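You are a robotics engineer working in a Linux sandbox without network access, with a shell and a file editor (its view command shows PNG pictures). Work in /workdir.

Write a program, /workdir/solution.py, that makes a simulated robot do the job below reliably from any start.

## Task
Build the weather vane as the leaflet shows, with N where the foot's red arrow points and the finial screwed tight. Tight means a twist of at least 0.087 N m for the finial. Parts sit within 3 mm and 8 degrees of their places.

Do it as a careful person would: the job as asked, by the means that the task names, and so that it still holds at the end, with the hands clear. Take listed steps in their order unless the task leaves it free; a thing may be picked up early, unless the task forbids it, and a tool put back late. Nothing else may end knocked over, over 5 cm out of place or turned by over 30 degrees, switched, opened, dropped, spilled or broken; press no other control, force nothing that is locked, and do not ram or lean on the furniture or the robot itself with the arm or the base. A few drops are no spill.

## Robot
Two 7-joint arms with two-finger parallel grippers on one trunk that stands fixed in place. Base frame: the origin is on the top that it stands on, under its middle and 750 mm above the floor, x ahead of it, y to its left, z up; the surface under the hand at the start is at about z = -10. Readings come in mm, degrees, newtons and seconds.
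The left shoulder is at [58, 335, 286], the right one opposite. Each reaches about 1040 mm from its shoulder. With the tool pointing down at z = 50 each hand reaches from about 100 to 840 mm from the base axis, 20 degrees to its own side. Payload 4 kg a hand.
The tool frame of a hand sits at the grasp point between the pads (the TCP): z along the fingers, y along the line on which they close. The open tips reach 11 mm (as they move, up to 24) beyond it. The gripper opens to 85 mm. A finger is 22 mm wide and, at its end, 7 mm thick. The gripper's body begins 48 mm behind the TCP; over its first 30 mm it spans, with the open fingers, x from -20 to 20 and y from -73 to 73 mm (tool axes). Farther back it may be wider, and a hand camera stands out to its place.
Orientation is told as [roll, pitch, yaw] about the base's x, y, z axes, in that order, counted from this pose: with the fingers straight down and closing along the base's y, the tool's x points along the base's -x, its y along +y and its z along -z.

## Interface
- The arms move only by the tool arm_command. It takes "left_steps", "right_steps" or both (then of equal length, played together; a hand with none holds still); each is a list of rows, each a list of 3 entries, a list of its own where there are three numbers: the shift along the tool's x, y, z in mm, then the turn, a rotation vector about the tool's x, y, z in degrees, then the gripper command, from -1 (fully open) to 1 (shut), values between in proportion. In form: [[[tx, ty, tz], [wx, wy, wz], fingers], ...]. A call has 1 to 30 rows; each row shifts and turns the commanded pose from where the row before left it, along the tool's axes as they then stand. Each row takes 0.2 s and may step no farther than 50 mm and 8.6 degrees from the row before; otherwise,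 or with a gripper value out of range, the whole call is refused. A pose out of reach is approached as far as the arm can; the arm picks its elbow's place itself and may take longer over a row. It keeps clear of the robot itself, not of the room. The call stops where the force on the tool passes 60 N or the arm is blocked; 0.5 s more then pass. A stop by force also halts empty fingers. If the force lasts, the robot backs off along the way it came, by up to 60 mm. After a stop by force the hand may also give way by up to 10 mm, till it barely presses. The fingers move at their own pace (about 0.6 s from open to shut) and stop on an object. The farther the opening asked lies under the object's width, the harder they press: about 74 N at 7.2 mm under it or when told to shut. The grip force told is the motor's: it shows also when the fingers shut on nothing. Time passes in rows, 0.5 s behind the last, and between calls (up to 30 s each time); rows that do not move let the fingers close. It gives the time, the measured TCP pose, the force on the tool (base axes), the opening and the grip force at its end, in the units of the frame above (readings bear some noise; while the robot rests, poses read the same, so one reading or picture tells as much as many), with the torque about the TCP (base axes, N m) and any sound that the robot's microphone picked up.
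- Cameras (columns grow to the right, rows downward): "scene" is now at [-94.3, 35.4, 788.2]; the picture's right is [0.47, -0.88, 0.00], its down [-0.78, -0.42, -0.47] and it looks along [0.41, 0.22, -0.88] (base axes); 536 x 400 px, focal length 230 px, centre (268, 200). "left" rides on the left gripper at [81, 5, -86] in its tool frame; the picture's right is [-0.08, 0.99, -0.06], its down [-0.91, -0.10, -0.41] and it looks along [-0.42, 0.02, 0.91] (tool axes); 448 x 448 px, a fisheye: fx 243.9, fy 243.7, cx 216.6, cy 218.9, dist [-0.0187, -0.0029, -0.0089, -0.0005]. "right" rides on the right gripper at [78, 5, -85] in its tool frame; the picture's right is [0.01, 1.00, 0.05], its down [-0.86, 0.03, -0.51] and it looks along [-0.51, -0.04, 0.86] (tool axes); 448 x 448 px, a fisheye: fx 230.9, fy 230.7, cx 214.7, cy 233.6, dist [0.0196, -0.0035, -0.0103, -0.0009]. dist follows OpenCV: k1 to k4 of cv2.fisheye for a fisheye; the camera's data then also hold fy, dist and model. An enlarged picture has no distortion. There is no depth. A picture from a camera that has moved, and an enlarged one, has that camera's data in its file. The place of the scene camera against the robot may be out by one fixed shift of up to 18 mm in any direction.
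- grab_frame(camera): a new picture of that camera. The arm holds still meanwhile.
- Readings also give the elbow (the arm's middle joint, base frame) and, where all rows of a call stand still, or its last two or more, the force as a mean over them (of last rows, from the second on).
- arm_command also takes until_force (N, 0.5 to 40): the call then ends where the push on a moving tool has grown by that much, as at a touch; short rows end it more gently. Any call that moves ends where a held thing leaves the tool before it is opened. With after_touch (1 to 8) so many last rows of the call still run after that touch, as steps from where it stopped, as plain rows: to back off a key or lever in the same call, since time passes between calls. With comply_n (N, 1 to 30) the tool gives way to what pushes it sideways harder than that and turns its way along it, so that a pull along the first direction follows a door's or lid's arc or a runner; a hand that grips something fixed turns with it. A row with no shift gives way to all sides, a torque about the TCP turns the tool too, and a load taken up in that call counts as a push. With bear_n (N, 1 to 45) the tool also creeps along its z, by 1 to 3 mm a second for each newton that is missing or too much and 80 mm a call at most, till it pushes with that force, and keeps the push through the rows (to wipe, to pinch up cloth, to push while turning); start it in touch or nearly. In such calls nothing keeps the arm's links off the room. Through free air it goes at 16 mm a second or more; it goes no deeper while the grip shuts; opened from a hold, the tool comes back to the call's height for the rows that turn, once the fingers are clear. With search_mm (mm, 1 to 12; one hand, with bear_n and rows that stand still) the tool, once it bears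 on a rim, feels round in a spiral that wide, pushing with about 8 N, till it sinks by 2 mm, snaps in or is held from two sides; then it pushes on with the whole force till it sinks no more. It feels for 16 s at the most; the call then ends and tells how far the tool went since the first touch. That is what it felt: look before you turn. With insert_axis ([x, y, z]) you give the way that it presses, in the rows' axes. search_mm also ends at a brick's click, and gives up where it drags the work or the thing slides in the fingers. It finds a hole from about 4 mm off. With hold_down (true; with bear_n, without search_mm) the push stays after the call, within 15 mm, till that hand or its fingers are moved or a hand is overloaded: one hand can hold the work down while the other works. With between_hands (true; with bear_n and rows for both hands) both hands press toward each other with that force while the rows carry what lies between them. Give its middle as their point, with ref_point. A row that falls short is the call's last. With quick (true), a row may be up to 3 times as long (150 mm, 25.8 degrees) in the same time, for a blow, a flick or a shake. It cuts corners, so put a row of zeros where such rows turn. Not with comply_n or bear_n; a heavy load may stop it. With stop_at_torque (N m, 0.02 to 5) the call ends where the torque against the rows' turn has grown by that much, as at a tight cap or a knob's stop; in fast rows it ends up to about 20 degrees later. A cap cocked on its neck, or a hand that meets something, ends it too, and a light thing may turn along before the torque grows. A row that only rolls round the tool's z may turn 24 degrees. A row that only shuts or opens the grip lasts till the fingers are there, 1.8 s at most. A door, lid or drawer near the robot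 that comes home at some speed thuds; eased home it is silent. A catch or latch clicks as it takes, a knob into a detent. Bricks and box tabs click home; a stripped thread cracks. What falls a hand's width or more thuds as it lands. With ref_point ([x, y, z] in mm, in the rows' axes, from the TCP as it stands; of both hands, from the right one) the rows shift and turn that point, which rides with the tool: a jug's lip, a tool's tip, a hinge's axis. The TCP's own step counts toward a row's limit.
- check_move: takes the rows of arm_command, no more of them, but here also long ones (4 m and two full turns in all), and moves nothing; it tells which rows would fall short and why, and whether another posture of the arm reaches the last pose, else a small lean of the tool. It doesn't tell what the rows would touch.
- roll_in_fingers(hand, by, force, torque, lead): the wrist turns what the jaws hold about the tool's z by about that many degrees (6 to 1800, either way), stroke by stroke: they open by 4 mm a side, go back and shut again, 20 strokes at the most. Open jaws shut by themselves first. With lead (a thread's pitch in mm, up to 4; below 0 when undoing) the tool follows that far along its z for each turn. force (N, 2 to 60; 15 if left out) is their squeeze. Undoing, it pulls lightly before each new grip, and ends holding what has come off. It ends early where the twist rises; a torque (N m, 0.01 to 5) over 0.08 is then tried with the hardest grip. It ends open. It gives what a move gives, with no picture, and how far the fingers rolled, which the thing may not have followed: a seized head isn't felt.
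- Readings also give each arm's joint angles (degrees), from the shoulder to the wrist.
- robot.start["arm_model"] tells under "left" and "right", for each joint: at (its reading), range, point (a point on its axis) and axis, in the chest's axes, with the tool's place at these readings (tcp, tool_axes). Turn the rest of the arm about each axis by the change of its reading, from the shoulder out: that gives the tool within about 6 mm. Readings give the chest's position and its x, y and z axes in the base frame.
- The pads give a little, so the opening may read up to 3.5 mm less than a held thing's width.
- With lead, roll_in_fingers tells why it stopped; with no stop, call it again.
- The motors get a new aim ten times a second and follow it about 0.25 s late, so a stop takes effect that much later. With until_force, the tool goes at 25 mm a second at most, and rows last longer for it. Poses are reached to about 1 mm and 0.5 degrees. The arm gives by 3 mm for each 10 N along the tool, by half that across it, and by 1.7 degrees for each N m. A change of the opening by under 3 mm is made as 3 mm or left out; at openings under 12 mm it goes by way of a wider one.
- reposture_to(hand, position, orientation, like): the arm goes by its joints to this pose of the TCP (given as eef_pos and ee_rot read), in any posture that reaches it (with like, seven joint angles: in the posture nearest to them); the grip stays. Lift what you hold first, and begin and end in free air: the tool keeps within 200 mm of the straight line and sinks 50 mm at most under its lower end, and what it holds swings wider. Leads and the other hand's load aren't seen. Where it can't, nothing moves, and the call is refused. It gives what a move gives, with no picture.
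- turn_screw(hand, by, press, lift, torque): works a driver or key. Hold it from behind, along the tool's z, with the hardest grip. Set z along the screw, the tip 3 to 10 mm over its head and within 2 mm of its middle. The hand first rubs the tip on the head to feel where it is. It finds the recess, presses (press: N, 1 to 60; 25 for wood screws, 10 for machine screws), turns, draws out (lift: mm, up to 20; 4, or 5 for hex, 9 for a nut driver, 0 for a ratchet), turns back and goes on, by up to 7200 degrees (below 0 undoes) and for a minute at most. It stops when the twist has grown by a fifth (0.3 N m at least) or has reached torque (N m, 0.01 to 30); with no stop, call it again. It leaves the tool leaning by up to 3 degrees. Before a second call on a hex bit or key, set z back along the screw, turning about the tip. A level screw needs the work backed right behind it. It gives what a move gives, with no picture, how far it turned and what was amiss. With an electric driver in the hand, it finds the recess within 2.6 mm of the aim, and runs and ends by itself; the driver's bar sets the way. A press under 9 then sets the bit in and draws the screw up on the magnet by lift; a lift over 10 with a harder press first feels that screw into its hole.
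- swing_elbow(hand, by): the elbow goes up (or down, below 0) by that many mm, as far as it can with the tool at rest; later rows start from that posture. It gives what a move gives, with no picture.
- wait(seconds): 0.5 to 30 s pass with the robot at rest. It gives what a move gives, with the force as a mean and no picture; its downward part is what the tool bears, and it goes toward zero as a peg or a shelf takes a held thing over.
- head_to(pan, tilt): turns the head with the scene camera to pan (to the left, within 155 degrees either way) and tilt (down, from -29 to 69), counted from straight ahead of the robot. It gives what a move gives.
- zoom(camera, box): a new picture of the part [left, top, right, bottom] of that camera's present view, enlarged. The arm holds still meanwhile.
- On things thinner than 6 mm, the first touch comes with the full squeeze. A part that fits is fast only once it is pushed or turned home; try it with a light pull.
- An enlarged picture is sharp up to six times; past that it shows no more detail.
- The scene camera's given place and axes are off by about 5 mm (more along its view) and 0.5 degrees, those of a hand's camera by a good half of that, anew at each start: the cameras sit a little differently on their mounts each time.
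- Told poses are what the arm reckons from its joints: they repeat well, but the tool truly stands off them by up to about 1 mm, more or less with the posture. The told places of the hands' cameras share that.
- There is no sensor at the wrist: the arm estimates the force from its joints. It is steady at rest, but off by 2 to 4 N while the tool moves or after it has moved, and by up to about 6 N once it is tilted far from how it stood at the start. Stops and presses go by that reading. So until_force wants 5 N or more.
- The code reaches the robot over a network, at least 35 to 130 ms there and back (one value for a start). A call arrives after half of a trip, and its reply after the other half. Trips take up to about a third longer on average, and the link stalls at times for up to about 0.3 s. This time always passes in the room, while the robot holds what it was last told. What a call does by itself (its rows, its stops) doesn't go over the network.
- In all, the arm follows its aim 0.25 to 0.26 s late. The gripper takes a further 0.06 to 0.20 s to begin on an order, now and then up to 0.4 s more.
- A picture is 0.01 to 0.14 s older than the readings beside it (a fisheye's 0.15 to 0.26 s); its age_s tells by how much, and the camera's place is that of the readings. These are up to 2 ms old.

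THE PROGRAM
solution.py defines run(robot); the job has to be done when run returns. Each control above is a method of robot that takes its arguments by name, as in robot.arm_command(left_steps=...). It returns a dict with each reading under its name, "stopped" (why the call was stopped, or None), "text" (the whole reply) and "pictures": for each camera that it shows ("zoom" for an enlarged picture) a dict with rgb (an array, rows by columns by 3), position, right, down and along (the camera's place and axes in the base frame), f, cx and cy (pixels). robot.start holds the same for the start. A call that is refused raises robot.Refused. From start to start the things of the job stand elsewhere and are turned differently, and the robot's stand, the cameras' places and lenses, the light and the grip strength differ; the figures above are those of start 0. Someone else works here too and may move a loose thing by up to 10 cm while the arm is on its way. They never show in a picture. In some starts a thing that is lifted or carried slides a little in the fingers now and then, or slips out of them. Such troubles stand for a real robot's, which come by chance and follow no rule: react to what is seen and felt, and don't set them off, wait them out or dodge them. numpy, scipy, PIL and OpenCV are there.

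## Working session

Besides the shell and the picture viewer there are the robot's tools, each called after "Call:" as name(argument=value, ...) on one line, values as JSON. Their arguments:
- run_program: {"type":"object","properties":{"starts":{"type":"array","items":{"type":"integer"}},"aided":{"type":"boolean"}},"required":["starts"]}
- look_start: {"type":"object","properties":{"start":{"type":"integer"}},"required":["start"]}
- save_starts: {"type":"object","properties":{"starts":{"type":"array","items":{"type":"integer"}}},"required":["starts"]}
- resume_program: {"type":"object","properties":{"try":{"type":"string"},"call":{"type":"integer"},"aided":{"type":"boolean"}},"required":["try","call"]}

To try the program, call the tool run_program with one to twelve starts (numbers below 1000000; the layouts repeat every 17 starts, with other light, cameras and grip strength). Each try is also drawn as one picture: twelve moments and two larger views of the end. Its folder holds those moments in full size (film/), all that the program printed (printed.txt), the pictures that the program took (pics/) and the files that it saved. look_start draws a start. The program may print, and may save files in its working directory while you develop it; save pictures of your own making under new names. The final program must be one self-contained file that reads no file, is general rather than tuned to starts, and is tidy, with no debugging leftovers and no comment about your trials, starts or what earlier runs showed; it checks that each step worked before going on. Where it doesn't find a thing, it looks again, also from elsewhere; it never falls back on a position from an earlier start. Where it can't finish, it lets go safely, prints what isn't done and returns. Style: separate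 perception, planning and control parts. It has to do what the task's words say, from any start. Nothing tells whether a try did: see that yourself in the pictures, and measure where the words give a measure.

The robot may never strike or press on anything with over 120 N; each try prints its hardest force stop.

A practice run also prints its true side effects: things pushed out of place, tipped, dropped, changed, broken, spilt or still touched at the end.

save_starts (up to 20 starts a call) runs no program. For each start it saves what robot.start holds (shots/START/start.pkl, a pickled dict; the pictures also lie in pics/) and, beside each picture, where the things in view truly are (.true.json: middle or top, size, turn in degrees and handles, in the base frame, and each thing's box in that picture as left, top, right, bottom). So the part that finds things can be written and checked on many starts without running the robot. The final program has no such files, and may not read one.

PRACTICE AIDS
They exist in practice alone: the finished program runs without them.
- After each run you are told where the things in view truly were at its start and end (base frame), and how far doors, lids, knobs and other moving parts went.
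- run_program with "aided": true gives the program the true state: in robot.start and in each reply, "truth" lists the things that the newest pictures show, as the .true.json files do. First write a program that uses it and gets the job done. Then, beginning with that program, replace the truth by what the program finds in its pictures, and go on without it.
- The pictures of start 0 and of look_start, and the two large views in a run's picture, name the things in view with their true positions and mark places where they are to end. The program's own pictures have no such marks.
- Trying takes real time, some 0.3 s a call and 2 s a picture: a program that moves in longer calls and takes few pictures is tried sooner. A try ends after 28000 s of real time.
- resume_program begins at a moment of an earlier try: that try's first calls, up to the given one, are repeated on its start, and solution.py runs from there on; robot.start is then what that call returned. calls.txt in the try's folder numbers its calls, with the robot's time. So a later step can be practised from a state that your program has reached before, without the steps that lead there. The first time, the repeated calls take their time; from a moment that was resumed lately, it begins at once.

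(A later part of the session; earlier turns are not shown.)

```bash
cd /workdir && cat src/c1_fit.py src/c2_find.py
```

```text
# =============================================================================
# Perception
# =============================================================================

SURE, LIKELY = 0.8, 0.65   # shares of a body's edges that a picture must show in place


class Picture:
    """A picture with its camera.

    `correction` is the camera's true pose in its told one; `covers` are (shape, pose) close before it.
    """

    def __init__(self, data, correction=np.eye(4), covers=()):
        self.rgb = np.asarray(data["rgb"], np.float32)
        self.size = np.array(self.rgb.shape[1::-1])
        self.told = shift(data["position"])
        self.told[:3, :3] = Rotation.from_matrix(
            np.column_stack([data["right"], data["down"], data["along"]])).as_matrix()
        self.pose, self.covers = self.told @ correction, list(covers)
        self.eye = self.pose[:3, 3]
        self.focal = np.array([data["f"], data.get("fy", data["f"])])
        self.centre = np.array([data["cx"], data["cy"]]) - 0.5
        self.distortion = np.append(1, data["dist"])[::-1] if data.get("model") == "fisheye" else None
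        self.blurred = {}

    def project(self, points, pose=np.eye(4)):
        local = placed(inverse(self.pose) @ pose, points)
        if self.distortion is None:
            return local[..., :2] / np.maximum(local[..., 2:], 1) * self.focal + self.centre
        angle = np.arctan2(length(local[..., :2]), local[..., 2])[..., None]
        bent = angle * np.polyval(self.distortion, np.minimum(angle, 1.2) ** 2)
        return unit(local[..., :2]) * bent * self.focal + self.centre

    def shows(self, points, covers=()):
        """Which of the points lie in the picture, with no cover before them."""
        pixels, rays = self.project(points), unit(points - self.eye)
        shown = ((pixels > 4) & (pixels < self.size - 5)).all(1) & (rays @ self.pose[:3, 2] > 0.55)
        for shape, pose in self.covers + list(covers):
            near = shown & (length(np.cross(placed(pose, shape.middle[None]) - self.eye, rays)) < shape.radius)
            if near.any():
                shown[near] = ~shape.hides(placed(inverse(pose), points[near]), placed(inverse(pose), self.eye[None])[0])
        return shown

    def sample(self, pixels, blur):
        blur = round(blur, 1)
        if blur not in self.blurred:
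            self.blurred[blur] = cv2.GaussianBlur(self.rgb, (0, 0), blur)
        return cv2.remap(self.blurred[blur], pixels.astype(np.float32), None, cv2.INTER_CUBIC,
                         borderMode=cv2.BORDER_REPLICATE).clip(0, 255)

    def grain(self, point):
        """The size of a pixel at that point."""
        return max((point - self.eye) @ self.pose[:3, 2], 20) / self.focal[0]


Match = namedtuple("Match", "points pixels normals offsets strength outline grain share_shown")
# One body in one picture. `pose_of` gives its pose from the unknowns; `covers` are (shape, pose) before it.
Sight = namedtuple("Sight", "picture shape pose_of covers", defaults=[()])


def match_edges(picture, shape, pose, covers, search):
    """Finds the picture's edge next to each point on the body's edges, within `search` mm."""
    eye = picture.eye[None]
    grain = picture.grain(placed(pose, shape.middle[None])[0])
    points, directions, outline = shape.edges(placed(inverse(pose), eye)[0], max(4 * grain, 0.8))
    pixels = picture.project(points, pose)
    keep = picture.shows(placed(pose, points), covers)
    points, pixels, outline = points[keep], pixels[keep], outline[keep]
    if not len(points):
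        return Match(points, pixels, pixels, np.zeros(0), np.zeros(0), outline, grain, 0.0)
    along = unit(picture.project(points + 0.1 * directions[keep], pose) - pixels)
    normals = along[:, ::-1] * [1, -1]
    stride = max(search / grain, 4) / 10
    steps = np.arange(-12, 13)
    across = pixels[:, None] + (steps * stride)[:, None] * normals[:, None]
    colours = sum(picture.sample(across + side * along[:, None], max(0.7, 0.6 * stride)) for side in (-2, 0, 2)) / 3
    slope = length(colours[:, 2:] - colours[:, :-2]) / min(2 * stride, 2.5)
    before, at, after = slope[:, :-2], slope[:, 1:-1], slope[:, 2:]
    contrast = np.maximum(at - 0.8, 0) / (colours[:, 2:-2].mean(2) + 40)
    strength = np.where((at >= before) & (at > after), contrast / (contrast + 0.05), 0)
    best = np.arange(len(points)), np.argmax(strength * np.exp(-(steps[2:-2] / 11) ** 2), 1)
    peak = np.clip((after - before)[best] / (2 * (2 * at - after - before)[best] + 1e-6), -1, 1)
    return Match(points, pixels, normals, (best[1] - 10 + peak) * stride, strength[best], outline, grain, keep.mean())


def support(matches, tolerance=0.4):
    """The share of the bodies' edges that the pictures show in place; outlines count most."""
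    found = sum(((np.abs(m.offsets) < max(1.2, tolerance / m.grain)) * np.minimum(1, m.strength / 0.35))
                @ np.where(m.outline, 1, 0.3) for m in matches)
    return found / (sum(np.where(m.outline, 1, 0.3).sum() for m in matches) + 5)


def fit(sights, spread, searches=(3, 2, 1.2, 0.8), start=None):
    """The unknowns that lay the bodies' edges on those in the pictures, and the last matches.

    `spread` tells how far from zero each unknown is likely to be.
    """
    spread = np.asarray(spread, float)
    values = np.zeros(len(spread)) if start is None else np.array(start, float)
    free = np.flatnonzero(spread)
    for search in searches:
        misses, rates, weights, widths = [], [], [], []
        for picture, shape, pose_of, covers in sights:
            match = match_edges(picture, shape, pose_of(values), covers, search)
            moved = picture.project(match.points, np.array([pose_of(values + 0.01 * e) for e in np.eye(len(spread))[free]]))
            rates.append(((moved - match.pixels) * match.normals).sum(2).T * match.grain / 0.01)
            misses.append(match.offsets * match.grain)
            weights.append(match.strength * np.where(match.outline, 1, 0.5) / (0.5 + 2 * match.grain) ** 2)
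            widths.append(np.full(len(match.points), max(search / 3, match.grain)))
        misses, rates, weights, widths = map(np.concatenate, (misses, rates, weights, widths))
        step = np.zeros(len(free))
        for leniency in (4, 2, 1, 1, 1):
            trust = weights / (1 + ((misses - rates @ step) / (leniency * widths)) ** 2) ** 2
            step = np.linalg.solve(rates.T * trust @ rates + np.diag(spread[free] ** -2),
                                   rates.T * trust @ misses - values[free] / spread[free] ** 2)
        values[free] += step
    return values, [match_edges(s.picture, s.shape, s.pose_of(values), s.covers, searches[-1]) for s in sights]


Finding = namedtuple("Finding", "name pose support match")


def refit(picture, scene, name, pose, spread, searches=(3, 2, 1.2, 0.8), covers=(), axes=np.eye(4)):
    """Lays a body on the picture; `spread` is for its shifts and turns, about its middle in these axes."""
    pivot = axes.copy()
    pivot[:3, 3] = scene.middle(name, pose)
    from_pivot = inverse(pivot) @ pose

    def pose_of(step):
        return pivot @ nudged(np.eye(4), step) @ from_pivot

    step, matches = fit([Sight(picture, scene.shapes[name], pose_of, scene.covers(name) + list(covers))], spread, searches)
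    return Finding(name, pose_of(step), support(matches), matches[0])


def calibrate(views, foot, camera_spread):
    """Measures the foot and the cameras together, from views of it given as (camera, picture).

    Returns the foot's pose, the kit's scale, each camera's correction and each view's support.
    The unknowns are the foot's place, heading and scale, six for each camera and a small shift for each view.
    """
    cameras = sorted({camera for camera, _ in views})

    def foot_pose(values):
        return shift(values[:3]) @ foot @ turn(Z, values[3])

    def correction(values, camera):
        return nudged(np.eye(4), values[5 + 6 * cameras.index(camera):])

    def sight(index, camera, picture):
        def pose_of(values):
            true_camera = shift(values[::-1][3 * index:][:3]) @ picture.told @ correction(values, camera)
            return picture.pose @ inverse(true_camera) @ foot_pose(values) @ np.diag([1 + values[4] / 100] * 3 + [1])
        return Sight(picture, SHAPES["foot"], pose_of)

    spread = np.concatenate([(30, 30, 3, 5, 4), np.tile((1, 1, 1, 0.1, 0.1, 0.1), len(cameras)) * camera_spread,
                             np.full(3 * len(views), 0.1 * camera_spread)])
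    values, matches = fit([sight(i, *view) for i, view in enumerate(views)], spread, (14, 11, 8, 6, 4, 3, 2, 1.5, 1, 0.8))
    OFFS[:]=[values[::-1][:3*len(views)].reshape(-1,3)]  #DBG
    return (foot_pose(values), 1 + values[4] / 100, {camera: correction(values, camera) for camera in cameras},
            [support([match], 0.6) for match in matches])
OFFS=[]  #DBG


def table_grid(centre, reach, cell):
    """Points on the table round a centre, as rows along y and columns along x."""
    ticks = np.arange(-round(reach / cell), round(reach / cell) + 1) * cell
    return centre + ticks[None, :, None] * X + ticks[:, None, None] * Y


def flattened(points, eye, height):
    """Where the rays from the eye through the points come down to this height."""
    return eye + (points - eye) * ((eye[2] - height) / np.maximum(eye[2] - points[..., 2:], 10))


# Places on the leaflet's page, from the middle of its lower edge, that are printed and that are blank.
INK = [(x, 269) for x in range(-175, 15, 26)] + [
    (-152, 192), (-77, 213), (0, 215), (77, 207), (153, 195), (-153, 113), (-76, 130), (-80, 100), (5, 120),
    (80, 105), (153, 112), (153, 138), (-154, 42), (-178, 25), (-38, 25), (-38, 48), (-45, 68), (114, 32), (114, 52)]
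BLANK = [(x, 271) for x in range(55, 190, 32)] + [
    (-176, 225), (-127, 235), (-38, 222), (32, 215), (113, 225), (115, 182), (47, 140), (115, 140), (-172, 58),
    (-115, 48), (-92, 25), (-92, 68), (15, 25), (15, 65), (55, 22), (55, 60), (170, 22), (170, 68)]


def locate_leaflet(picture, table, eye, doubt):
    """The leaflet as a picture taken from this eye shows it, or None."""
    points = placed(turn(X, -PAGE_LEAN), np.array([(x, 0, z) for x, z in INK + BLANK]))
    pattern = np.repeat([-1 / len(INK), 1 / len(BLANK)], [len(INK), len(BLANK)])
    grey = np.log(picture.rgb.mean(2) + 20)
    fine, coarse = (cv2.GaussianBlur(grey, (0, 0), blur / picture.grain(500 * X)) for blur in (6, 30))
    relief = np.clip(fine - coarse, -0.25, 0.15)
    best = np.array([[500, 0, -90, 1.05]])
    for stride, counts in ((14, (20, 45, 11, 2)), (5, (2, 2, 2, 2)), (1.5, (2, 2, 2, 2))):
        steps = np.array(list(itertools.product(*[range(-n, n + 1) for n in counts]))) * [1, 1, 0.43, 0.003] * stride
        trials = (best[:, None] + steps).reshape(-1, 4)
        likeness = []
        for batch in np.array_split(trials, len(trials) // 10000 + 1):
            poses = shift(batch[:, :3] * [1, 1, 0] + table * Z + picture.eye - eye) @ turn(Z, batch[:, 2])
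            pixels = picture.project(points * batch[:, 3, None, None], poses)
            light = cv2.remap(relief, pixels.astype(np.float32), None, cv2.INTER_LINEAR)
            likeness.append(light @ pattern / (2 * light.std(1) + 0.05))
        likeness = np.concatenate(likeness)
        best = trials[np.argsort(-likeness)[:100]]
    x, y, yaw, size = best[0]
    return Leaflet(shift((x, y, table)) @ turn(Z, yaw), size, doubt) if likeness.max() > 0.66 else None


def redness(picture, grid):
    colours = np.log(picture.sample(picture.project(grid), 3 / picture.grain(grid.mean((0, 1)))) + 25)
    return 2 * (colours[..., 0] - colours[..., 1]) - np.abs(colours[..., 1] - colours[..., 2])


def red_spots(picture, scene, count=6):
    """The reddest spots of the table, where the foot's arrow may be."""
    grid = table_grid(np.array([350, 0, scene.table]), 600, 4)[:, 70:-50]
    red = redness(picture, grid)
    red -= cv2.GaussianBlur(red, (0, 0), 8)
    peaks = red == cv2.dilate(red, np.ones((25, 25)))
    return grid[peaks][np.argsort(-red[peaks])[:count]]


def unexplained_spots(picture, scene, solids):
    """The (place, radius) of each patch that stands out from the table and belongs to none of the solids."""
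    cell = 3
    grid = table_grid(picture.eye * [1, 1, 0] + scene.table * Z, 600, cell)
    colours = picture.sample(picture.project(grid), 0.8)
    table = cv2.medianBlur(colours.astype(np.uint8), 41)
    odd = np.abs(np.log((colours + 15) / (table + 15.0))).max(2) > 0.2
    sharp = cv2.morphologyEx(np.log(colours + 15), cv2.MORPH_GRADIENT, np.ones((3, 3))).max(2) > 0.3
    odd &= (cv2.dilate(sharp.astype(np.uint8), np.ones((5, 5))) > 0) & scene.on_table(grid)
    odd[odd] = picture.shows(grid[odd])
    odd[odd] = ~obstructed(picture.eye, grid[odd], solids, 6)
    count, labels = cv2.connectedComponents(cv2.dilate(odd.astype(np.uint8), np.ones((3, 3))))
    patches = sorted((grid[odd & (labels == label)] for label in range(1, count)), key=len, reverse=True)
    spots = [((patch.min(0) + patch.max(0)) / 2, length(np.ptp(patch, axis=0)) / 2) for patch in patches if len(patch) > 15]
    return [(place, radius) for place, radius in spots if radius < 190]


def edge_maps(picture, grid, cell):
    """For eight directions: how plainly an edge of that direction runs by each point of the grid."""
    blur = max(0.7, 0.5 * cell / picture.grain(grid.mean((0, 1))))
    dy, dx = np.gradient(np.log(picture.sample(picture.project(grid), blur) + 30), axis=(0, 1))
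    maps = []
    for cos, sin in turn(Z, np.arange(8) * 22.5)[:, :2, 0].astype(np.float32):
        contrast = np.maximum(length(dy * cos - dx * sin) - 1.5 * length(dx * cos + dy * sin) - 0.015, 0)
        maps.append(cv2.GaussianBlur(cv2.dilate(contrast / (contrast + 0.06), np.ones((3, 3))), (0, 0), 0.8))
    return np.array(maps)


def rough_matches(picture, scene, spot, ways, slack):
    """Slides each (name, resting turn) over the table round the spot, in all headings.

    Returns (likeness, name, pose) of the best few.
    """
    cell, reach = 1.5, 150
    maps = edge_maps(picture, table_grid(spot, reach * cell, cell), cell)
    found = []
    for name, rest in ways:
        shape, upright = scene.shapes[name], abs(rest[2, 2]) > 0.99
        free = int((slack + 0.3 * shape.radius) / cell)
        windows = np.lib.stride_tricks.sliding_window_view(maps, (2 * free + 1,) * 2, (1, 2))
        period = 360 if not upright else 1 if name in ROUND else 360 / len(symmetries(name))
        scored = []
        for yaw in np.arange(0, period, 400 / shape.radius):
            pose = scene.resting(name, turn(Z, yaw) @ rest, spot)
            pose = scene.resting(name, turn(Z, yaw) @ rest, flattened(spot, picture.eye, scene.middle(name, pose)[2]))
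            points, directions, outline = shape.edges(placed(inverse(pose), picture.eye[None])[0], 2 + shape.radius / 30)
            flat, ahead = (flattened(placed(pose, p), picture.eye, scene.table) for p in (points, points + directions))
            bins = np.round(np.arctan2(*(ahead - flat).T[1::-1]) * 8 / np.pi).astype(int) % 8
            column, row = (np.round((flat - spot).T[:2] / cell).astype(int) + reach - free)
            inside = (np.minimum(row, column) >= 0) & (np.maximum(row, column) < windows.shape[1])
            weights = np.where(outline, 1, 0.3)[inside].astype(np.float32)
            likeness = np.tensordot(weights, windows[bins[inside], row[inside], column[inside]], 1) / (weights.sum() + 3)
            slide = (np.array(np.unravel_index(likeness.argmax(), likeness.shape))[::-1] - free) * cell
            moved = flattened(spot + np.append(slide, 0), picture.eye, scene.middle(name, pose)[2])
            scored.append((likeness.max(), name, scene.resting(name, turn(Z, yaw) @ rest, moved)))
        peaks = [s for i, s in enumerate(scored) if s[0] >= max(scored[i - 1][0], scored[(i + 1) % len(scored)][0])]
        found += sorted(peaks, key=lambda s: -s[0])[:3]
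    return sorted(found, key=lambda s: -s[0])[:14]


def warmth(picture, shape, pose):
    """How much more yellow or red than the table a body looks."""
    inner = np.concatenate([0.7 * piece + 0.3 * piece.mean(0) for piece in shape.pieces])
    tints = [np.median(np.log((colours[..., 0] + 10) / (colours[..., 2] + 10)))
             for colours in (picture.sample(picture.project(inner, pose)[None], 1.0), picture.rgb[::8, ::8])]
    return tints[0] - tints[1]


def resting_spread(name, pose, room=4.0):
    """How a part at rest may be off a pose, in axes that head as it does."""
    upright = abs(pose[2, 2]) > 0.99
    return room, room, 0, 1 - upright, 1 - upright, 2 * room * (name not in ROUND or not upright)


def merit(finding):
    """Of two findings at one place, the one that explains more edges has more of this."""
    return (finding.support - 0.6) * np.sqrt(len(finding.match.points))


def identify(picture, scene, spot, names, slack=20):
    """The best finding among these parts at rest near the spot, or None."""
    findings = []
    for choice in (slice(0, 1), slice(1, None)):
        ways = [(name, rest) for name in names for rest in resting_turns(name)[choice]]
        for _, name, pose in rough_matches(picture, scene, spot, ways, slack):
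            finding = refit(picture, scene, name, pose, resting_spread(name, pose), (4, 3, 2, 1.2, 0.8))
            tint = warmth(picture, scene.shapes[name], finding.pose)
            if finding.match.share_shown > 0.5 and (tint < 0.3 if name in GREY else tint > 0.05):
                findings.append(finding)
        best = max(findings, key=merit, default=None)
        if best and best.support > SURE:
            break
    return best


def facing(picture, pose):
    """How squarely a letter's face is seen, from 0 to 1."""
    return abs(unit(picture.eye - pose[:3, 3]) @ pose[:3, 1])


def find_foot(picture, scene, spot):
    """The pose and the seeming scale of the foot near the spot, or None."""
    for _, _, pose in rough_matches(picture, scene, spot, [("plate", np.eye(4))], 35):
        quarters = pose @ symmetries("plate")
        red = redness(picture, placed(quarters, (ARROW + ARROW.mean(0)) / 2)).mean(1)
        if red.max() - np.median(red) > 0.3:
            pose, scale, _, supports = calibrate([("any", picture)], quarters[red.argmax()], 0)
            if supports[0] > 0.55:
                return pose, scale
    return None
```

```bash
cd /workdir && cat src/d1_kinematics.py src/d2_plan.py src/d3_grasp.py
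```

```text
# =============================================================================
# Planning
# =============================================================================

REST = np.array([0.0, -25, 0, 42, 0, 100, 0])   # the posture of an idle arm, drawn up over its shoulder
JOINT_MARGIN = 4.0
ROUTE_CLEARANCE = 25.0
ARM_CLEARANCE = 12.0


@lru_cache(maxsize=None)
def hand_spheres(gap):
    """Spheres (x, y, z, radius) that cover the hand at this opening, in the tool frame."""
    tip, side = tip_reach(gap), gap / 2
    half = [(x, side + 3.5 + back / 14, tip - back, 4.5 + back / 14)
            for x in (-6.5, 0, 6.5) for back in (5, 12, 20, 29)]
    half += [(x, side + y, tip - 1, 1) for x in (-10, 10) for y in (1, 6)]
    half += [(x, side + 13, tip - 42, 12) for x in (-8, 8)]
    half += [(x, (side + 22) * (1 - t) + (44 + side * 0.4) * t, (tip - 50) * (1 - t) - (62 + side * 0.5) * t, 12)
             for x in (-5, 5) for t in (0, 0.33, 0.67, 1)]
    half += [(x, y, z, 13) for x in (-8, 8) for y, z in ((8, -60), (26, -62), (12, -82), (32, -82))]
    half += [(-46, 7, z, 14) for z in (-94, -112)] + [(-52, 12, -89, 7)]
    half += [(62, 25, -163, 28)]
    spheres = half + [(x, -y, z, r) for x, y, z, r in half]
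    spheres += [(0, 0, z, 42) for z in (-122, -150)] + [(0, 0, z, 45) for z in (-185, -220, -255)]
    spheres += [(0, 0, -305, 55), (55, 3, -116, 14), (84, 5, -100, 23), (62, 0, -163, 28)]
    return np.array(spheres, float)


class Arm:
    """One arm's kinematics. Postures are rows of seven joint angles."""

    SWIVELS = (0, 25, -25, 50, -50, 75, -75)

    def __init__(self, model, chest):
        self.limits = np.array(model["range"], float).T
        self.points = placed(chest, np.array(model["point"], float))
        self.axes = unit(np.array(model["axis"], float) @ chest[:3, :3].T)
        self.tool = shift(model["tcp"])
        self.tool[:3, :3] = Rotation.from_matrix(np.transpose(model["tool_axes"])).as_matrix()
        self.tool = chest @ self.tool
        self.points, self.axes, self.tool = (a[0] for a in self.chain(-np.array([model["at"]])))
        self.signs = np.sign(self.axes[range(7), [2, 1, 2, 1, 2, 1, 2]])
        self.shoulder = np.append(self.points[0, :2], self.points[1, 2])
        self.upper, self.fore, self.hand = np.diff(np.append(self.points[1::2, 2], self.tool[2, 3]))
        foot = self.shoulder * [1, 1, 0]
        self.column = [rod(foot, self.shoulder, 48, 45), box(shift(foot), (-52, -52, -20), (52, 52, 5))]

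    def chain(self, postures):
        """Each posture's joint points, joint axes and tool pose."""
        link = np.tile(np.eye(4), (len(postures), 1, 1))
        points, axes = [], []
        for point, axis, angle in zip(self.points, self.axes, postures.T):
            points.append(link[:, :3, :3] @ point + link[:, :3, 3])
            axes.append(link[:, :3, :3] @ axis)
            joint = turn(axis, angle)
            joint[:, :3, 3] = point - joint[:, :3, :3] @ point
            link = link @ joint
        return np.stack(points, 1), np.stack(axes, 1), link @ self.tool

    def margin(self, postures):
        """The angle left to the nearest joint stop; a nearly straight elbow counts as one."""
        room = np.minimum(postures - self.limits[0], self.limits[1] - postures).min(-1)
        return np.minimum(room, postures[..., 3] - 14)

    def follow(self, postures, tools, rounds=4):
        """The postures that reach the tool poses by the least change, and their misses."""
        weights = np.array([1, 1, 1, 5, 5, 5.0])
        for _ in range(rounds):
            points, axes, now = self.chain(postures)
            miss = step_between(now, tools) * weights
            rates = np.concatenate([np.radians(np.cross(axes, now[:, None, :3, 3] - points)), axes], 2) * weights
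            gram = np.swapaxes(rates, 1, 2) @ rates + 0.01 * np.eye(6)
            postures = postures + np.clip(rates @ np.linalg.solve(gram, miss[..., None]), -20, 20)[..., 0]
        return postures, length(miss)

    def solve(self, tools, swivel):
        """Postures for tool poses with the elbow swivelled from its top place, for both wrist flips.

        The few mm by which the joints' axes miss one another are left out. NaN is out of reach.
        """
        span = tools[:, :3, 3] - self.hand * tools[:, :3, 2] - self.shoulder
        distance, along = length(span), unit(span)
        cosine = (distance ** 2 - self.upper ** 2 - self.fore ** 2) / (2 * self.upper * self.fore)
        bend = np.arccos(np.where(np.abs(cosine) < 1, cosine, np.nan))
        rise = np.arctan2(self.fore * np.sin(bend), self.upper + self.fore * np.cos(bend))[:, None]
        up = unit(Z - along * along[:, 2:])
        out = np.cos(np.radians(swivel)) * up + np.sin(np.radians(swivel)) * np.cross(along, up)
        upper, hinge = np.cos(rise) * along + np.sin(rise) * out, np.cross(out, along)
        upper_axes = np.stack([np.cross(hinge, upper), hinge, upper], 2)
        fore_axes = upper_axes @ turn(Y, np.degrees(bend))[:, :3, :3]

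        def both_zyz(r):
            angles = np.degrees(np.stack([np.arctan2(r[:, 1, 2], r[:, 0, 2]), np.arccos(np.clip(r[:, 2, 2], -1, 1)),
                                          np.arctan2(r[:, 2, 1], -r[:, 2, 0])], 1))
            return angles, (angles * [1, -1, 1] + [360, 180, 360]) % 360 - 180

        plain, flipped = both_zyz(upper_axes)
        shoulder = np.where(np.abs(plain[:, 2:]) < 110, plain, flipped)
        wrists = both_zyz(np.swapaxes(fore_axes, 1, 2) @ tools[:, :3, :3] @ self.tool[:3, :3].T)
        return [np.column_stack([shoulder, np.degrees(bend), wrist]) * self.signs for wrist in wrists]

    def solids(self, posture):
        """The arm as an obstacle for the other one."""
        points, _, tool = (a[0] for a in self.chain(posture[None]))
        return self.column + [rod(points[1], points[3], 62, 50), rod(points[3], points[5], 55, 45),
                              box(tool, (-60, -75, -350), (105, 75, 25), 30)]

    def link_clearance(self, postures, solids):
        """How far the upper arm and forearm keep from the solids, and the hand from the upper arm."""
        points, _, tool = self.chain(postures)
        share = np.linspace(0.15, 1, 7)[:, None]
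        upper, fore = (points[:, [a]] * (1 - share) + points[:, [b]] * share for a, b in ((1, 3), (3, 5)))
        hand = placed(tool, np.array([[0, 0, -20], [0, 35, -70], [0, -35, -70], [65, 0, -105], [45, 0, -165.0]]))
        inner = length(hand[:, :, None] - upper[:, None]).min((1, 2)) - 92
        return np.minimum(inner, clearance(np.concatenate([upper, fore], 1), np.repeat([58, 50], 7), solids))

    def reach(self, tools, solids, near, ways=None):
        """The best posture for each tool pose and what it costs (infinite: there is none).

        With `ways`, the tool also has to go straight along these, and the postures are those at their ends.
        """
        best, costs = np.zeros((len(tools), 7)), np.full(len(tools), np.inf)
        for swivel in self.SWIVELS:
            todo = np.flatnonzero(costs > abs(swivel) / 25 + 0.5)
            for postures in self.solve(tools[todo], swivel):
                left, cost = todo, np.zeros(len(todo))
                for share in (0,) if ways is None else (0, 0.5, 1):
                    if share and len(left):
                        postures, misses = self.follow(postures, shift(share * ways[left]) @ tools[left])
                        cost[misses > 3] = np.inf
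                    margin = self.margin(postures)
                    cost = np.maximum(cost, abs(swivel) / 25 + np.maximum(20 - margin, 0) / 8 + np.abs(postures - near).max(1) / 200)
                    good = (margin > JOINT_MARGIN) & (cost < costs[left])
                    good[good] = self.link_clearance(postures[good], solids) > ARM_CLEARANCE
                    left, cost, postures = left[good], cost[good], postures[good]
                best[left], costs[left] = postures, cost
        return best, costs

    def room(self, postures, spheres, solids, floor):
        """How far the whole arm, with these spheres on its tool, keeps from solids and floor."""
        centres = placed(self.chain(postures)[2], spheres[:, :3])
        return np.minimum.reduce([clearance(centres, spheres[:, 3], solids + self.column),
                                  self.link_clearance(postures, solids),
                                  (centres[..., 2] - spheres[:, 3]).min(1) - floor])

    def route(self, start, end, spheres, solids, floor):
        """Postures that lead clear of everything from start to end, or None."""
        def room(postures):
            return self.room(postures, spheres, solids, floor)

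        ends = np.array([start, end])
        tight = room(ends) - 2

        def is_free(a, b):
            way = np.linspace(a, b, int(np.abs(b - a).max() / 2) + 2)
            needed = (tight + np.abs(way[:, None] - ends).max(2) / 2).min(1)
            return np.all(room(way) > np.minimum(needed, ROUTE_CLEARANCE))

        def lifted(posture, height):
            return self.follow(posture[None], raised(self.chain(posture[None])[2], height), 6)[0][0]

        chance = np.random.default_rng(0)
        stops = [start, end] + [lifted(q, height) for q in (start, end, ends.mean(0)) for height in (70, 160, 280)]
        known = {}
        for spread in (15, 30, 45, 60, 80):
            nodes = np.array(stops)
            usable = (self.margin(nodes) > JOINT_MARGIN) & (room(nodes) > min(ROUTE_CLEARANCE, tight.min() + 2))
            usable[:2] = True
            gaps = np.abs(nodes[:, None] - nodes).max(2) + 0.2 * length(nodes[:, None] - nodes) + 15
            queue, reached = [(0.0, 0.0, (0,))], set()
            while queue:
                _, cost, path = heapq.heappop(queue)
                if path[-1] in reached:
                    continue
                if len(path) > 1 and path[-2:] not in known:
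                    known[path[-2:]] = is_free(nodes[path[-2]], nodes[path[-1]])
                if not known.get(path[-2:], True):
                    continue
                if path[-1] == 1:
                    return nodes[list(path[1:])]
                reached.add(path[-1])
                for node in set(np.flatnonzero(usable)) - reached:
                    total = cost + gaps[path[-1], node]
                    heapq.heappush(queue, (total + gaps[node, 1] * (node != 1), total, path + (node,)))
            stops += list(start + chance.random((25, 1)) * (end - start) + chance.normal(0, spread, (25, 7)))
        return None


LOOSE_HEIGHT = 65.0   # no loose part stands taller than this


def transit_floor(scene):
    """The height that a travelling hand keeps above: that of whatever may stand about unseen."""
    return scene.table + (290 if scene.leaflet is None or "foot" not in scene.poses else LOOSE_HEIGHT)


def obstacles(scene, hand, *but, other_posture=REST):
    """All that a hand must keep off, with the other arm at rest unless its posture is given."""
    return scene.solids(*but) + hand.other.arm.solids(other_posture)


def plan_way(scene, hand, posture):
    """The postures by which a hand gets to a posture with what it holds, or None."""
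    solids = obstacles(scene, hand, other_posture=hand.other.posture)
    return hand.arm.route(hand.posture, posture, hand.spheres(scene), solids, transit_floor(scene))


def plan_views(scene, hand, target, bearings, slants, ranges, *but, aside=0):
    """(cost, posture) from which the hand's camera sees the target, the best first.

    The camera stands at one of the bearings from the target, slanted from the vertical, and looks
    past it by the angle `aside`.
    """
    choices = np.array(list(itertools.product(bearings, slants, ranges, (0, 90, -90, 180))), float)
    bearing, slant, span, roll = choices.T
    eyes = shift(target) @ turn(Z, bearing) @ turn(Y, slant) @ shift(span[:, None] * Z) @ turn(Z, roll)
    tools = eyes @ turn(X, aside) @ turn(Y, 15) @ TOOL_DOWN @ shift(-hand.camera.mount[:3, 3])
    solids, spheres = obstacles(scene, hand), hand.spheres(scene)
    postures, costs = hand.arm.reach(tools, solids, hand.posture)
    costs += np.abs(slant - slants[0]) / 20 + np.abs(span - ranges[0]) / 100
    good = np.flatnonzero(np.isfinite(costs))
    screens = [solid for name in scene.poses if name not in but for solid in scene.solids_of(name, scene.poses[name])]
    good = good[~obstructed(eyes[good, :3, 3], target, screens + scene.fixtures() + hand.arm.column + hand.other.arm.column, 12)]
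    good = good[hand.arm.room(postures[good], spheres, solids, transit_floor(scene)) > 20] if len(good) else good
    return [(costs[i], postures[i]) for i in good[np.argsort(costs[good])][:4]]


# Where a part can be pinched: the point between the pads, the line on which they close, the width there,
# how far that point lies within the pads' edges, and how much less it is liked.
Pinch = namedtuple("Pinch", "point axis width inset cost")
PINCHES = {
    "rain cone": [Pinch((0, 0, 6.5), Y, 52, 3.4, 0)],
    "short sleeve": [Pinch((0, 0, 13), Y, 26, 7, 0)],
    "compass cross": [Pinch((0, 0, 19.5), Y, 26, 5.5, 0), Pinch((55, 0, 6.5), Y, 11.8, 3.6, 2)],
    "copper ball": [Pinch((0, 0, 15), Y, 36, 8, 0)],
    "long sleeve": [Pinch((0, 0, 30), Y, 18, 9, 0), Pinch((0, 0, 28), Y, 18, 6, 0.5)],
    "bearing ring": [Pinch((0, 0, 6.5), Y, 28, 3.6, 0)],
    "fish vane": [Pinch((0, 0, 15), Y, 22, 8, 0), Pinch((30, 0, 13), Z, 7.2, 4, 2)],
    "finial": [Pinch((0, 0, 8.5), Y, 28, 5, 0), Pinch((0, 0, 11), Y, 28, 2.4, 0.5)],
    **{name: [Pinch((0, 0, 41), Y, 8, 11, 0), Pinch((0, 0, 14), X, 32, 4, 2)] for name in LETTERS},
}
PLAY = 16.0        # the jaws open this much wider than the part
HOVER = 80.0       # a hand halts this far from a part on the table
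HEADROOM = 25.0    # and holds a part this far over what it goes on
REGRASP_COST = 7.0

Grasp = namedtuple("Grasp", "tool width cost")   # the tool's pose in the part's axes
# A hand at a part. It comes from the posture, which holds the tool off by the vector `way`.
Stance = namedtuple("Stance", "cost hand grasp pose way posture")
Move = namedtuple("Move", "cost name take put mounts")


def part_spheres(shape, pose):
    """Spheres (x, y, z, radius) that cover a part."""
    points = np.concatenate([piece * share + piece.mean(0) * (1 - share) for piece in shape.pieces for share in (1, 0.6, 0.2)])
    cells = np.unique(np.round(points / 20), axis=0, return_inverse=True)[1].ravel()
    groups = [points[cells == cell] for cell in range(cells.max() + 1)]
    centres = np.array([(group.min(0) + group.max(0)) / 2 for group in groups])
    return np.column_stack([placed(pose, centres), [length(g - c).max() for g, c in zip(groups, centres)]])


def list_grasps(scene, name):
    """Each pinch, with the hand tilted all round and the pads on it by their middle or by a corner."""
    grasps = []
    for point, axis, width, inset, cost in PINCHES[name]:
        width *= scene.scale
        frame = shift(np.multiply(point, scene.scale)) @ turn(np.cross(Y, axis), 90)
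        options = list(itertools.product(range(-180, 180, 9), (0, 180), sorted({0, 11 - inset, inset - 11})))
        tools = np.array([frame @ turn(Z, flip) @ turn(Y, tilt) @ TOOL_DOWN @ shift((across, 0, inset - tip_reach(width)))
                          for tilt, flip, across in options])
        spheres = hand_spheres(round(width + 8))
        free = clearance(placed(tools, spheres[:, :3]), spheres[:, 3], scene.solids_of(name, np.eye(4))) > 1
        grasps += [Grasp(tool, width, cost + abs(across) / 20) for tool, (_, flip, across), ok in zip(tools, options, free)
                   if ok and not (flip and name in ROUND)]
    return grasps


def mounting_rise(scene, name):
    """How far above its place a part is free of what it goes on."""
    carrier, place = STEPS[name]
    return ((SPINDLE_TOP if carrier == "foot" else TENON_TOP) - place[2, 3]) * scene.scale


def crowding(scene, name, tools, spheres, solids):
    """What it costs to have a hand at each of these poses, for want of room; infinite where it touches."""
    centres, radii = placed(tools, spheres[:, :3]), spheres[:, 3]
    height, fingers, vane = centres[..., 2] - radii - scene.table, radii < 7, scene.vane(name)
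    close = np.minimum(height[:, fingers].min(1), clearance(centres[:, fingers], radii[fingers], vane))
    wide = np.minimum.reduce([height[:, ~fingers].min(1), clearance(centres[:, ~fingers], radii[~fingers], vane),
                              clearance(centres, radii, solids)])
    return np.where((close > 1.2) & (wide > 2), np.maximum(16 - wide, 0) ** 2 / 50, np.inf)


def plan_stances(scene, hand, name, pose, grasps, rise=None):
    """For each grasp, the hand's best stance at a part: on the table, or on its carrier if its rise is given."""
    poses = pose @ symmetries(name)
    owners = np.repeat(np.arange(len(grasps)), len(poses))
    tools = np.concatenate([poses @ grasp.tool for grasp in grasps])
    widths = np.array([grasp.width for grasp in grasps])[owners]
    gaze = np.degrees(np.arccos(tools[:, 2, :3] @ unit(hand.camera.mount[:3, 3] - 20 * Z)))
    costs = np.array([grasp.cost for grasp in grasps])[owners] + ((180 - lean(tools)) / 70) ** 2 + np.maximum(gaze - 45, 0) / 20
    costs[(np.abs(tools[:, 2, 1]) > 0.2) | (tools[:, 2, 2] > 0.05)] = np.inf
    if name == "finial" and rise:
        costs[(lean(tools) < 175) | (length((tools - pose)[:, :2, 3]) > 2.5)] = np.inf
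    for shunned in hand.shunned:
        costs += 6 * (length(step_between(shunned, tools)) < 25)
    others = obstacles(scene, hand, name, "foot", *scene.mounted) + hand.arm.column
    all_solids = obstacles(scene, hand, name)
    load = part_spheres(scene.shapes[name], pose)
    best = [Stance(np.inf, hand, grasp, None, None, None) for grasp in grasps]
    upward = np.tile(Z * (rise + HEADROOM if rise else HOVER), (len(tools), 1))
    for extra, ways in enumerate([upward] if rise else [upward, HOVER * unit(0.2 * Z - tools[:, :3, 2])]):
        total = np.where(costs + extra < np.array([s.cost for s in best])[owners], costs + extra, np.inf)
        for share, width in itertools.product((0, 1, 0.15, 0.35, 0.65), set(widths)):
            left = np.flatnonzero(np.isfinite(total) & (widths == width))
            for gap in (width + PLAY, width + 2)[:1 + (share == 0)]:
                squeeze = crowding(scene, name, shift(share * ways[left]) @ tools[left], hand_spheres(round(gap)), others)
                total[left] = np.maximum(total[left], costs[left] + extra + squeeze)
            room = clearance(load[:, :3] + share * ways[left, None], load[:, 3], others)
            total[left[room < min(3, clearance(load[None, :, :3], load[:, 3], others)[0] - 1)]] = np.inf
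        left = np.flatnonzero(np.isfinite(total))
        postures, effort = hand.arm.reach(tools[left], all_solids, hand.posture, ways[left])
        for index, cost, posture in zip(left, total[left] + effort, postures):
            if cost < best[owners[index]].cost:
                best[owners[index]] = Stance(cost, hand, grasps[owners[index]], poses[index % len(poses)], ways[index], posture)
    return best


def staging_poses(scene, hands, name):
    """Poses on free spots of the table in which a part can be put down to be taken anew."""
    spots = table_grid(scene.poses["foot"][:3, 3], 700, 20).reshape(-1, 3)
    spots = spots[scene.on_table(spots, scene.shapes[name].radius + 90)]
    tall = scene.fixtures() + scene.vane(name) + [solid for hand in hands for solid in hand.arm.column]
    room = np.min([distance(spots + 15 * Z, solid) for solid in scene.solids(name)], 0) - scene.shapes[name].radius
    air = np.min([distance(spots + 90 * Z, solid) for solid in tall], 0)
    worth = np.where(room > 20, np.minimum(room, 100) + np.minimum(air, 200) / 2, -np.inf)
    strain = [np.maximum(np.abs(length((spots - hand.arm.shoulder)[:, :2]) - 500) - 100, 0) / 3 for hand in hands]
    chosen = {np.argmax(worth - each) for each in strain + [sum(strain)]}
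    rotations = list(turn(Z, np.arange(0, 360 / len(symmetries(name)), 45)))
    before = scene.poses.get(name, scene.last_seen.get(name))
    if lean(before) > 45:
        rest = max(resting_turns(name), key=lambda each: (each @ symmetries(name))[:, 2].dot(before[2]).max())
        rotations += list(turn(Z, np.arange(0, 360, 60)) @ rest)
    return [scene.resting(name, rotation, spots[index]) for index in chosen for rotation in rotations]


def plan_move(scene, hands, name, aside=False):
    """The next move of a part, from the table or the hand that holds it, toward its place or just aside; or None."""
    def stances(pose, rise=None, hands=hands, grasps=list_grasps(scene, name)):
        return [stance for hand in hands for stance in plan_stances(scene, hand, name, pose, grasps, rise)]

    def cheapest(takes, puts, onward):
        take, put = min(zip(takes, puts), key=lambda pair: pair[0].cost + pair[1].cost)
        return Move(take.cost + put.cost + onward, name, take, put, onward == 0)

    holder = next((hand for hand in hands if hand.load == name), None)
    held = {"hands": [holder], "grasps": [Grasp(inverse(holder.hold), holder.width, 0)]} if holder else {}
    takes = [Stance(0, holder, None, None, None, None)] if holder else stances(scene.poses[name])
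    if aside:
        moves = [cheapest(takes, stances(stage, **held), REGRASP_COST) for stage in staging_poses(scene, hands, name)]
    else:
        goal = scene.goal(name), mounting_rise(scene, name)
        moves = [cheapest(takes, stances(*goal, **held), 0)]
        if moves[0].cost > min(take.cost for take in takes) + REGRASP_COST + 3:
            stages, mountings = staging_poses(scene, hands, name), stances(*goal)
            options = [stances(stage) for stage in stages]
            last_moves = [cheapest(option, mountings, REGRASP_COST).cost for option in options]
            for stage, option, last in zip(stages, options, last_moves):
                onward = min(last, *(cheapest(option, *later).cost + REGRASP_COST for later in zip(options, last_moves)))
                moves.append(cheapest(takes, stances(stage, **held) if holder else option, onward))
    move = min(moves, key=lambda each: each.cost)
    return move if np.isfinite(move.cost) else None


def parts_in_the_way(scene, hands, name):
    """The loose parts that this one, at its place, would touch or make hard to take."""
    def taking_cost(scene, part):
        return min(stance.cost for hand in hands
                   for stance in plan_stances(scene, hand, part, scene.poses[part], list_grasps(scene, part)))

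    later = copy(scene)
    later.poses, later.mounted = {**scene.poses, name: scene.goal(name)}, scene.mounted + [name]
    spheres = part_spheres(scene.shapes[name], scene.goal(name))
    for part in later.loose_parts(later.middle(name), scene.shapes[name].radius + 110):
        room = clearance(spheres[None, :, :3], spheres[:, 3], scene.solids_of(part, scene.poses[part]))[0]
        if room < 2 or name not in ROUND and taking_cost(later, part) > taking_cost(scene, part) + 3:
            yield part


def plan_step(scene, hands, name):
    """The next move for a step of the leaflet, or None. What is in its way is moved aside first."""
    load = next((hand.load for hand in hands if hand.load), None)
    if load:
        return plan_move(scene, hands, load, aside=load != name)
    if name not in scene.poses:
        return None
    neighbours = scene.loose_parts(scene.middle(name), scene.shapes[name].radius + 80)
    neighbours += scene.loose_parts(scene.goal(name)[:3, 3], 160)
    for part in itertools.chain(parts_in_the_way(scene, hands, name), [name], (n for n in neighbours if n != name)):
        move = plan_move(scene, hands, part, aside=part != name)
        if move:
            return move
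    return None
```

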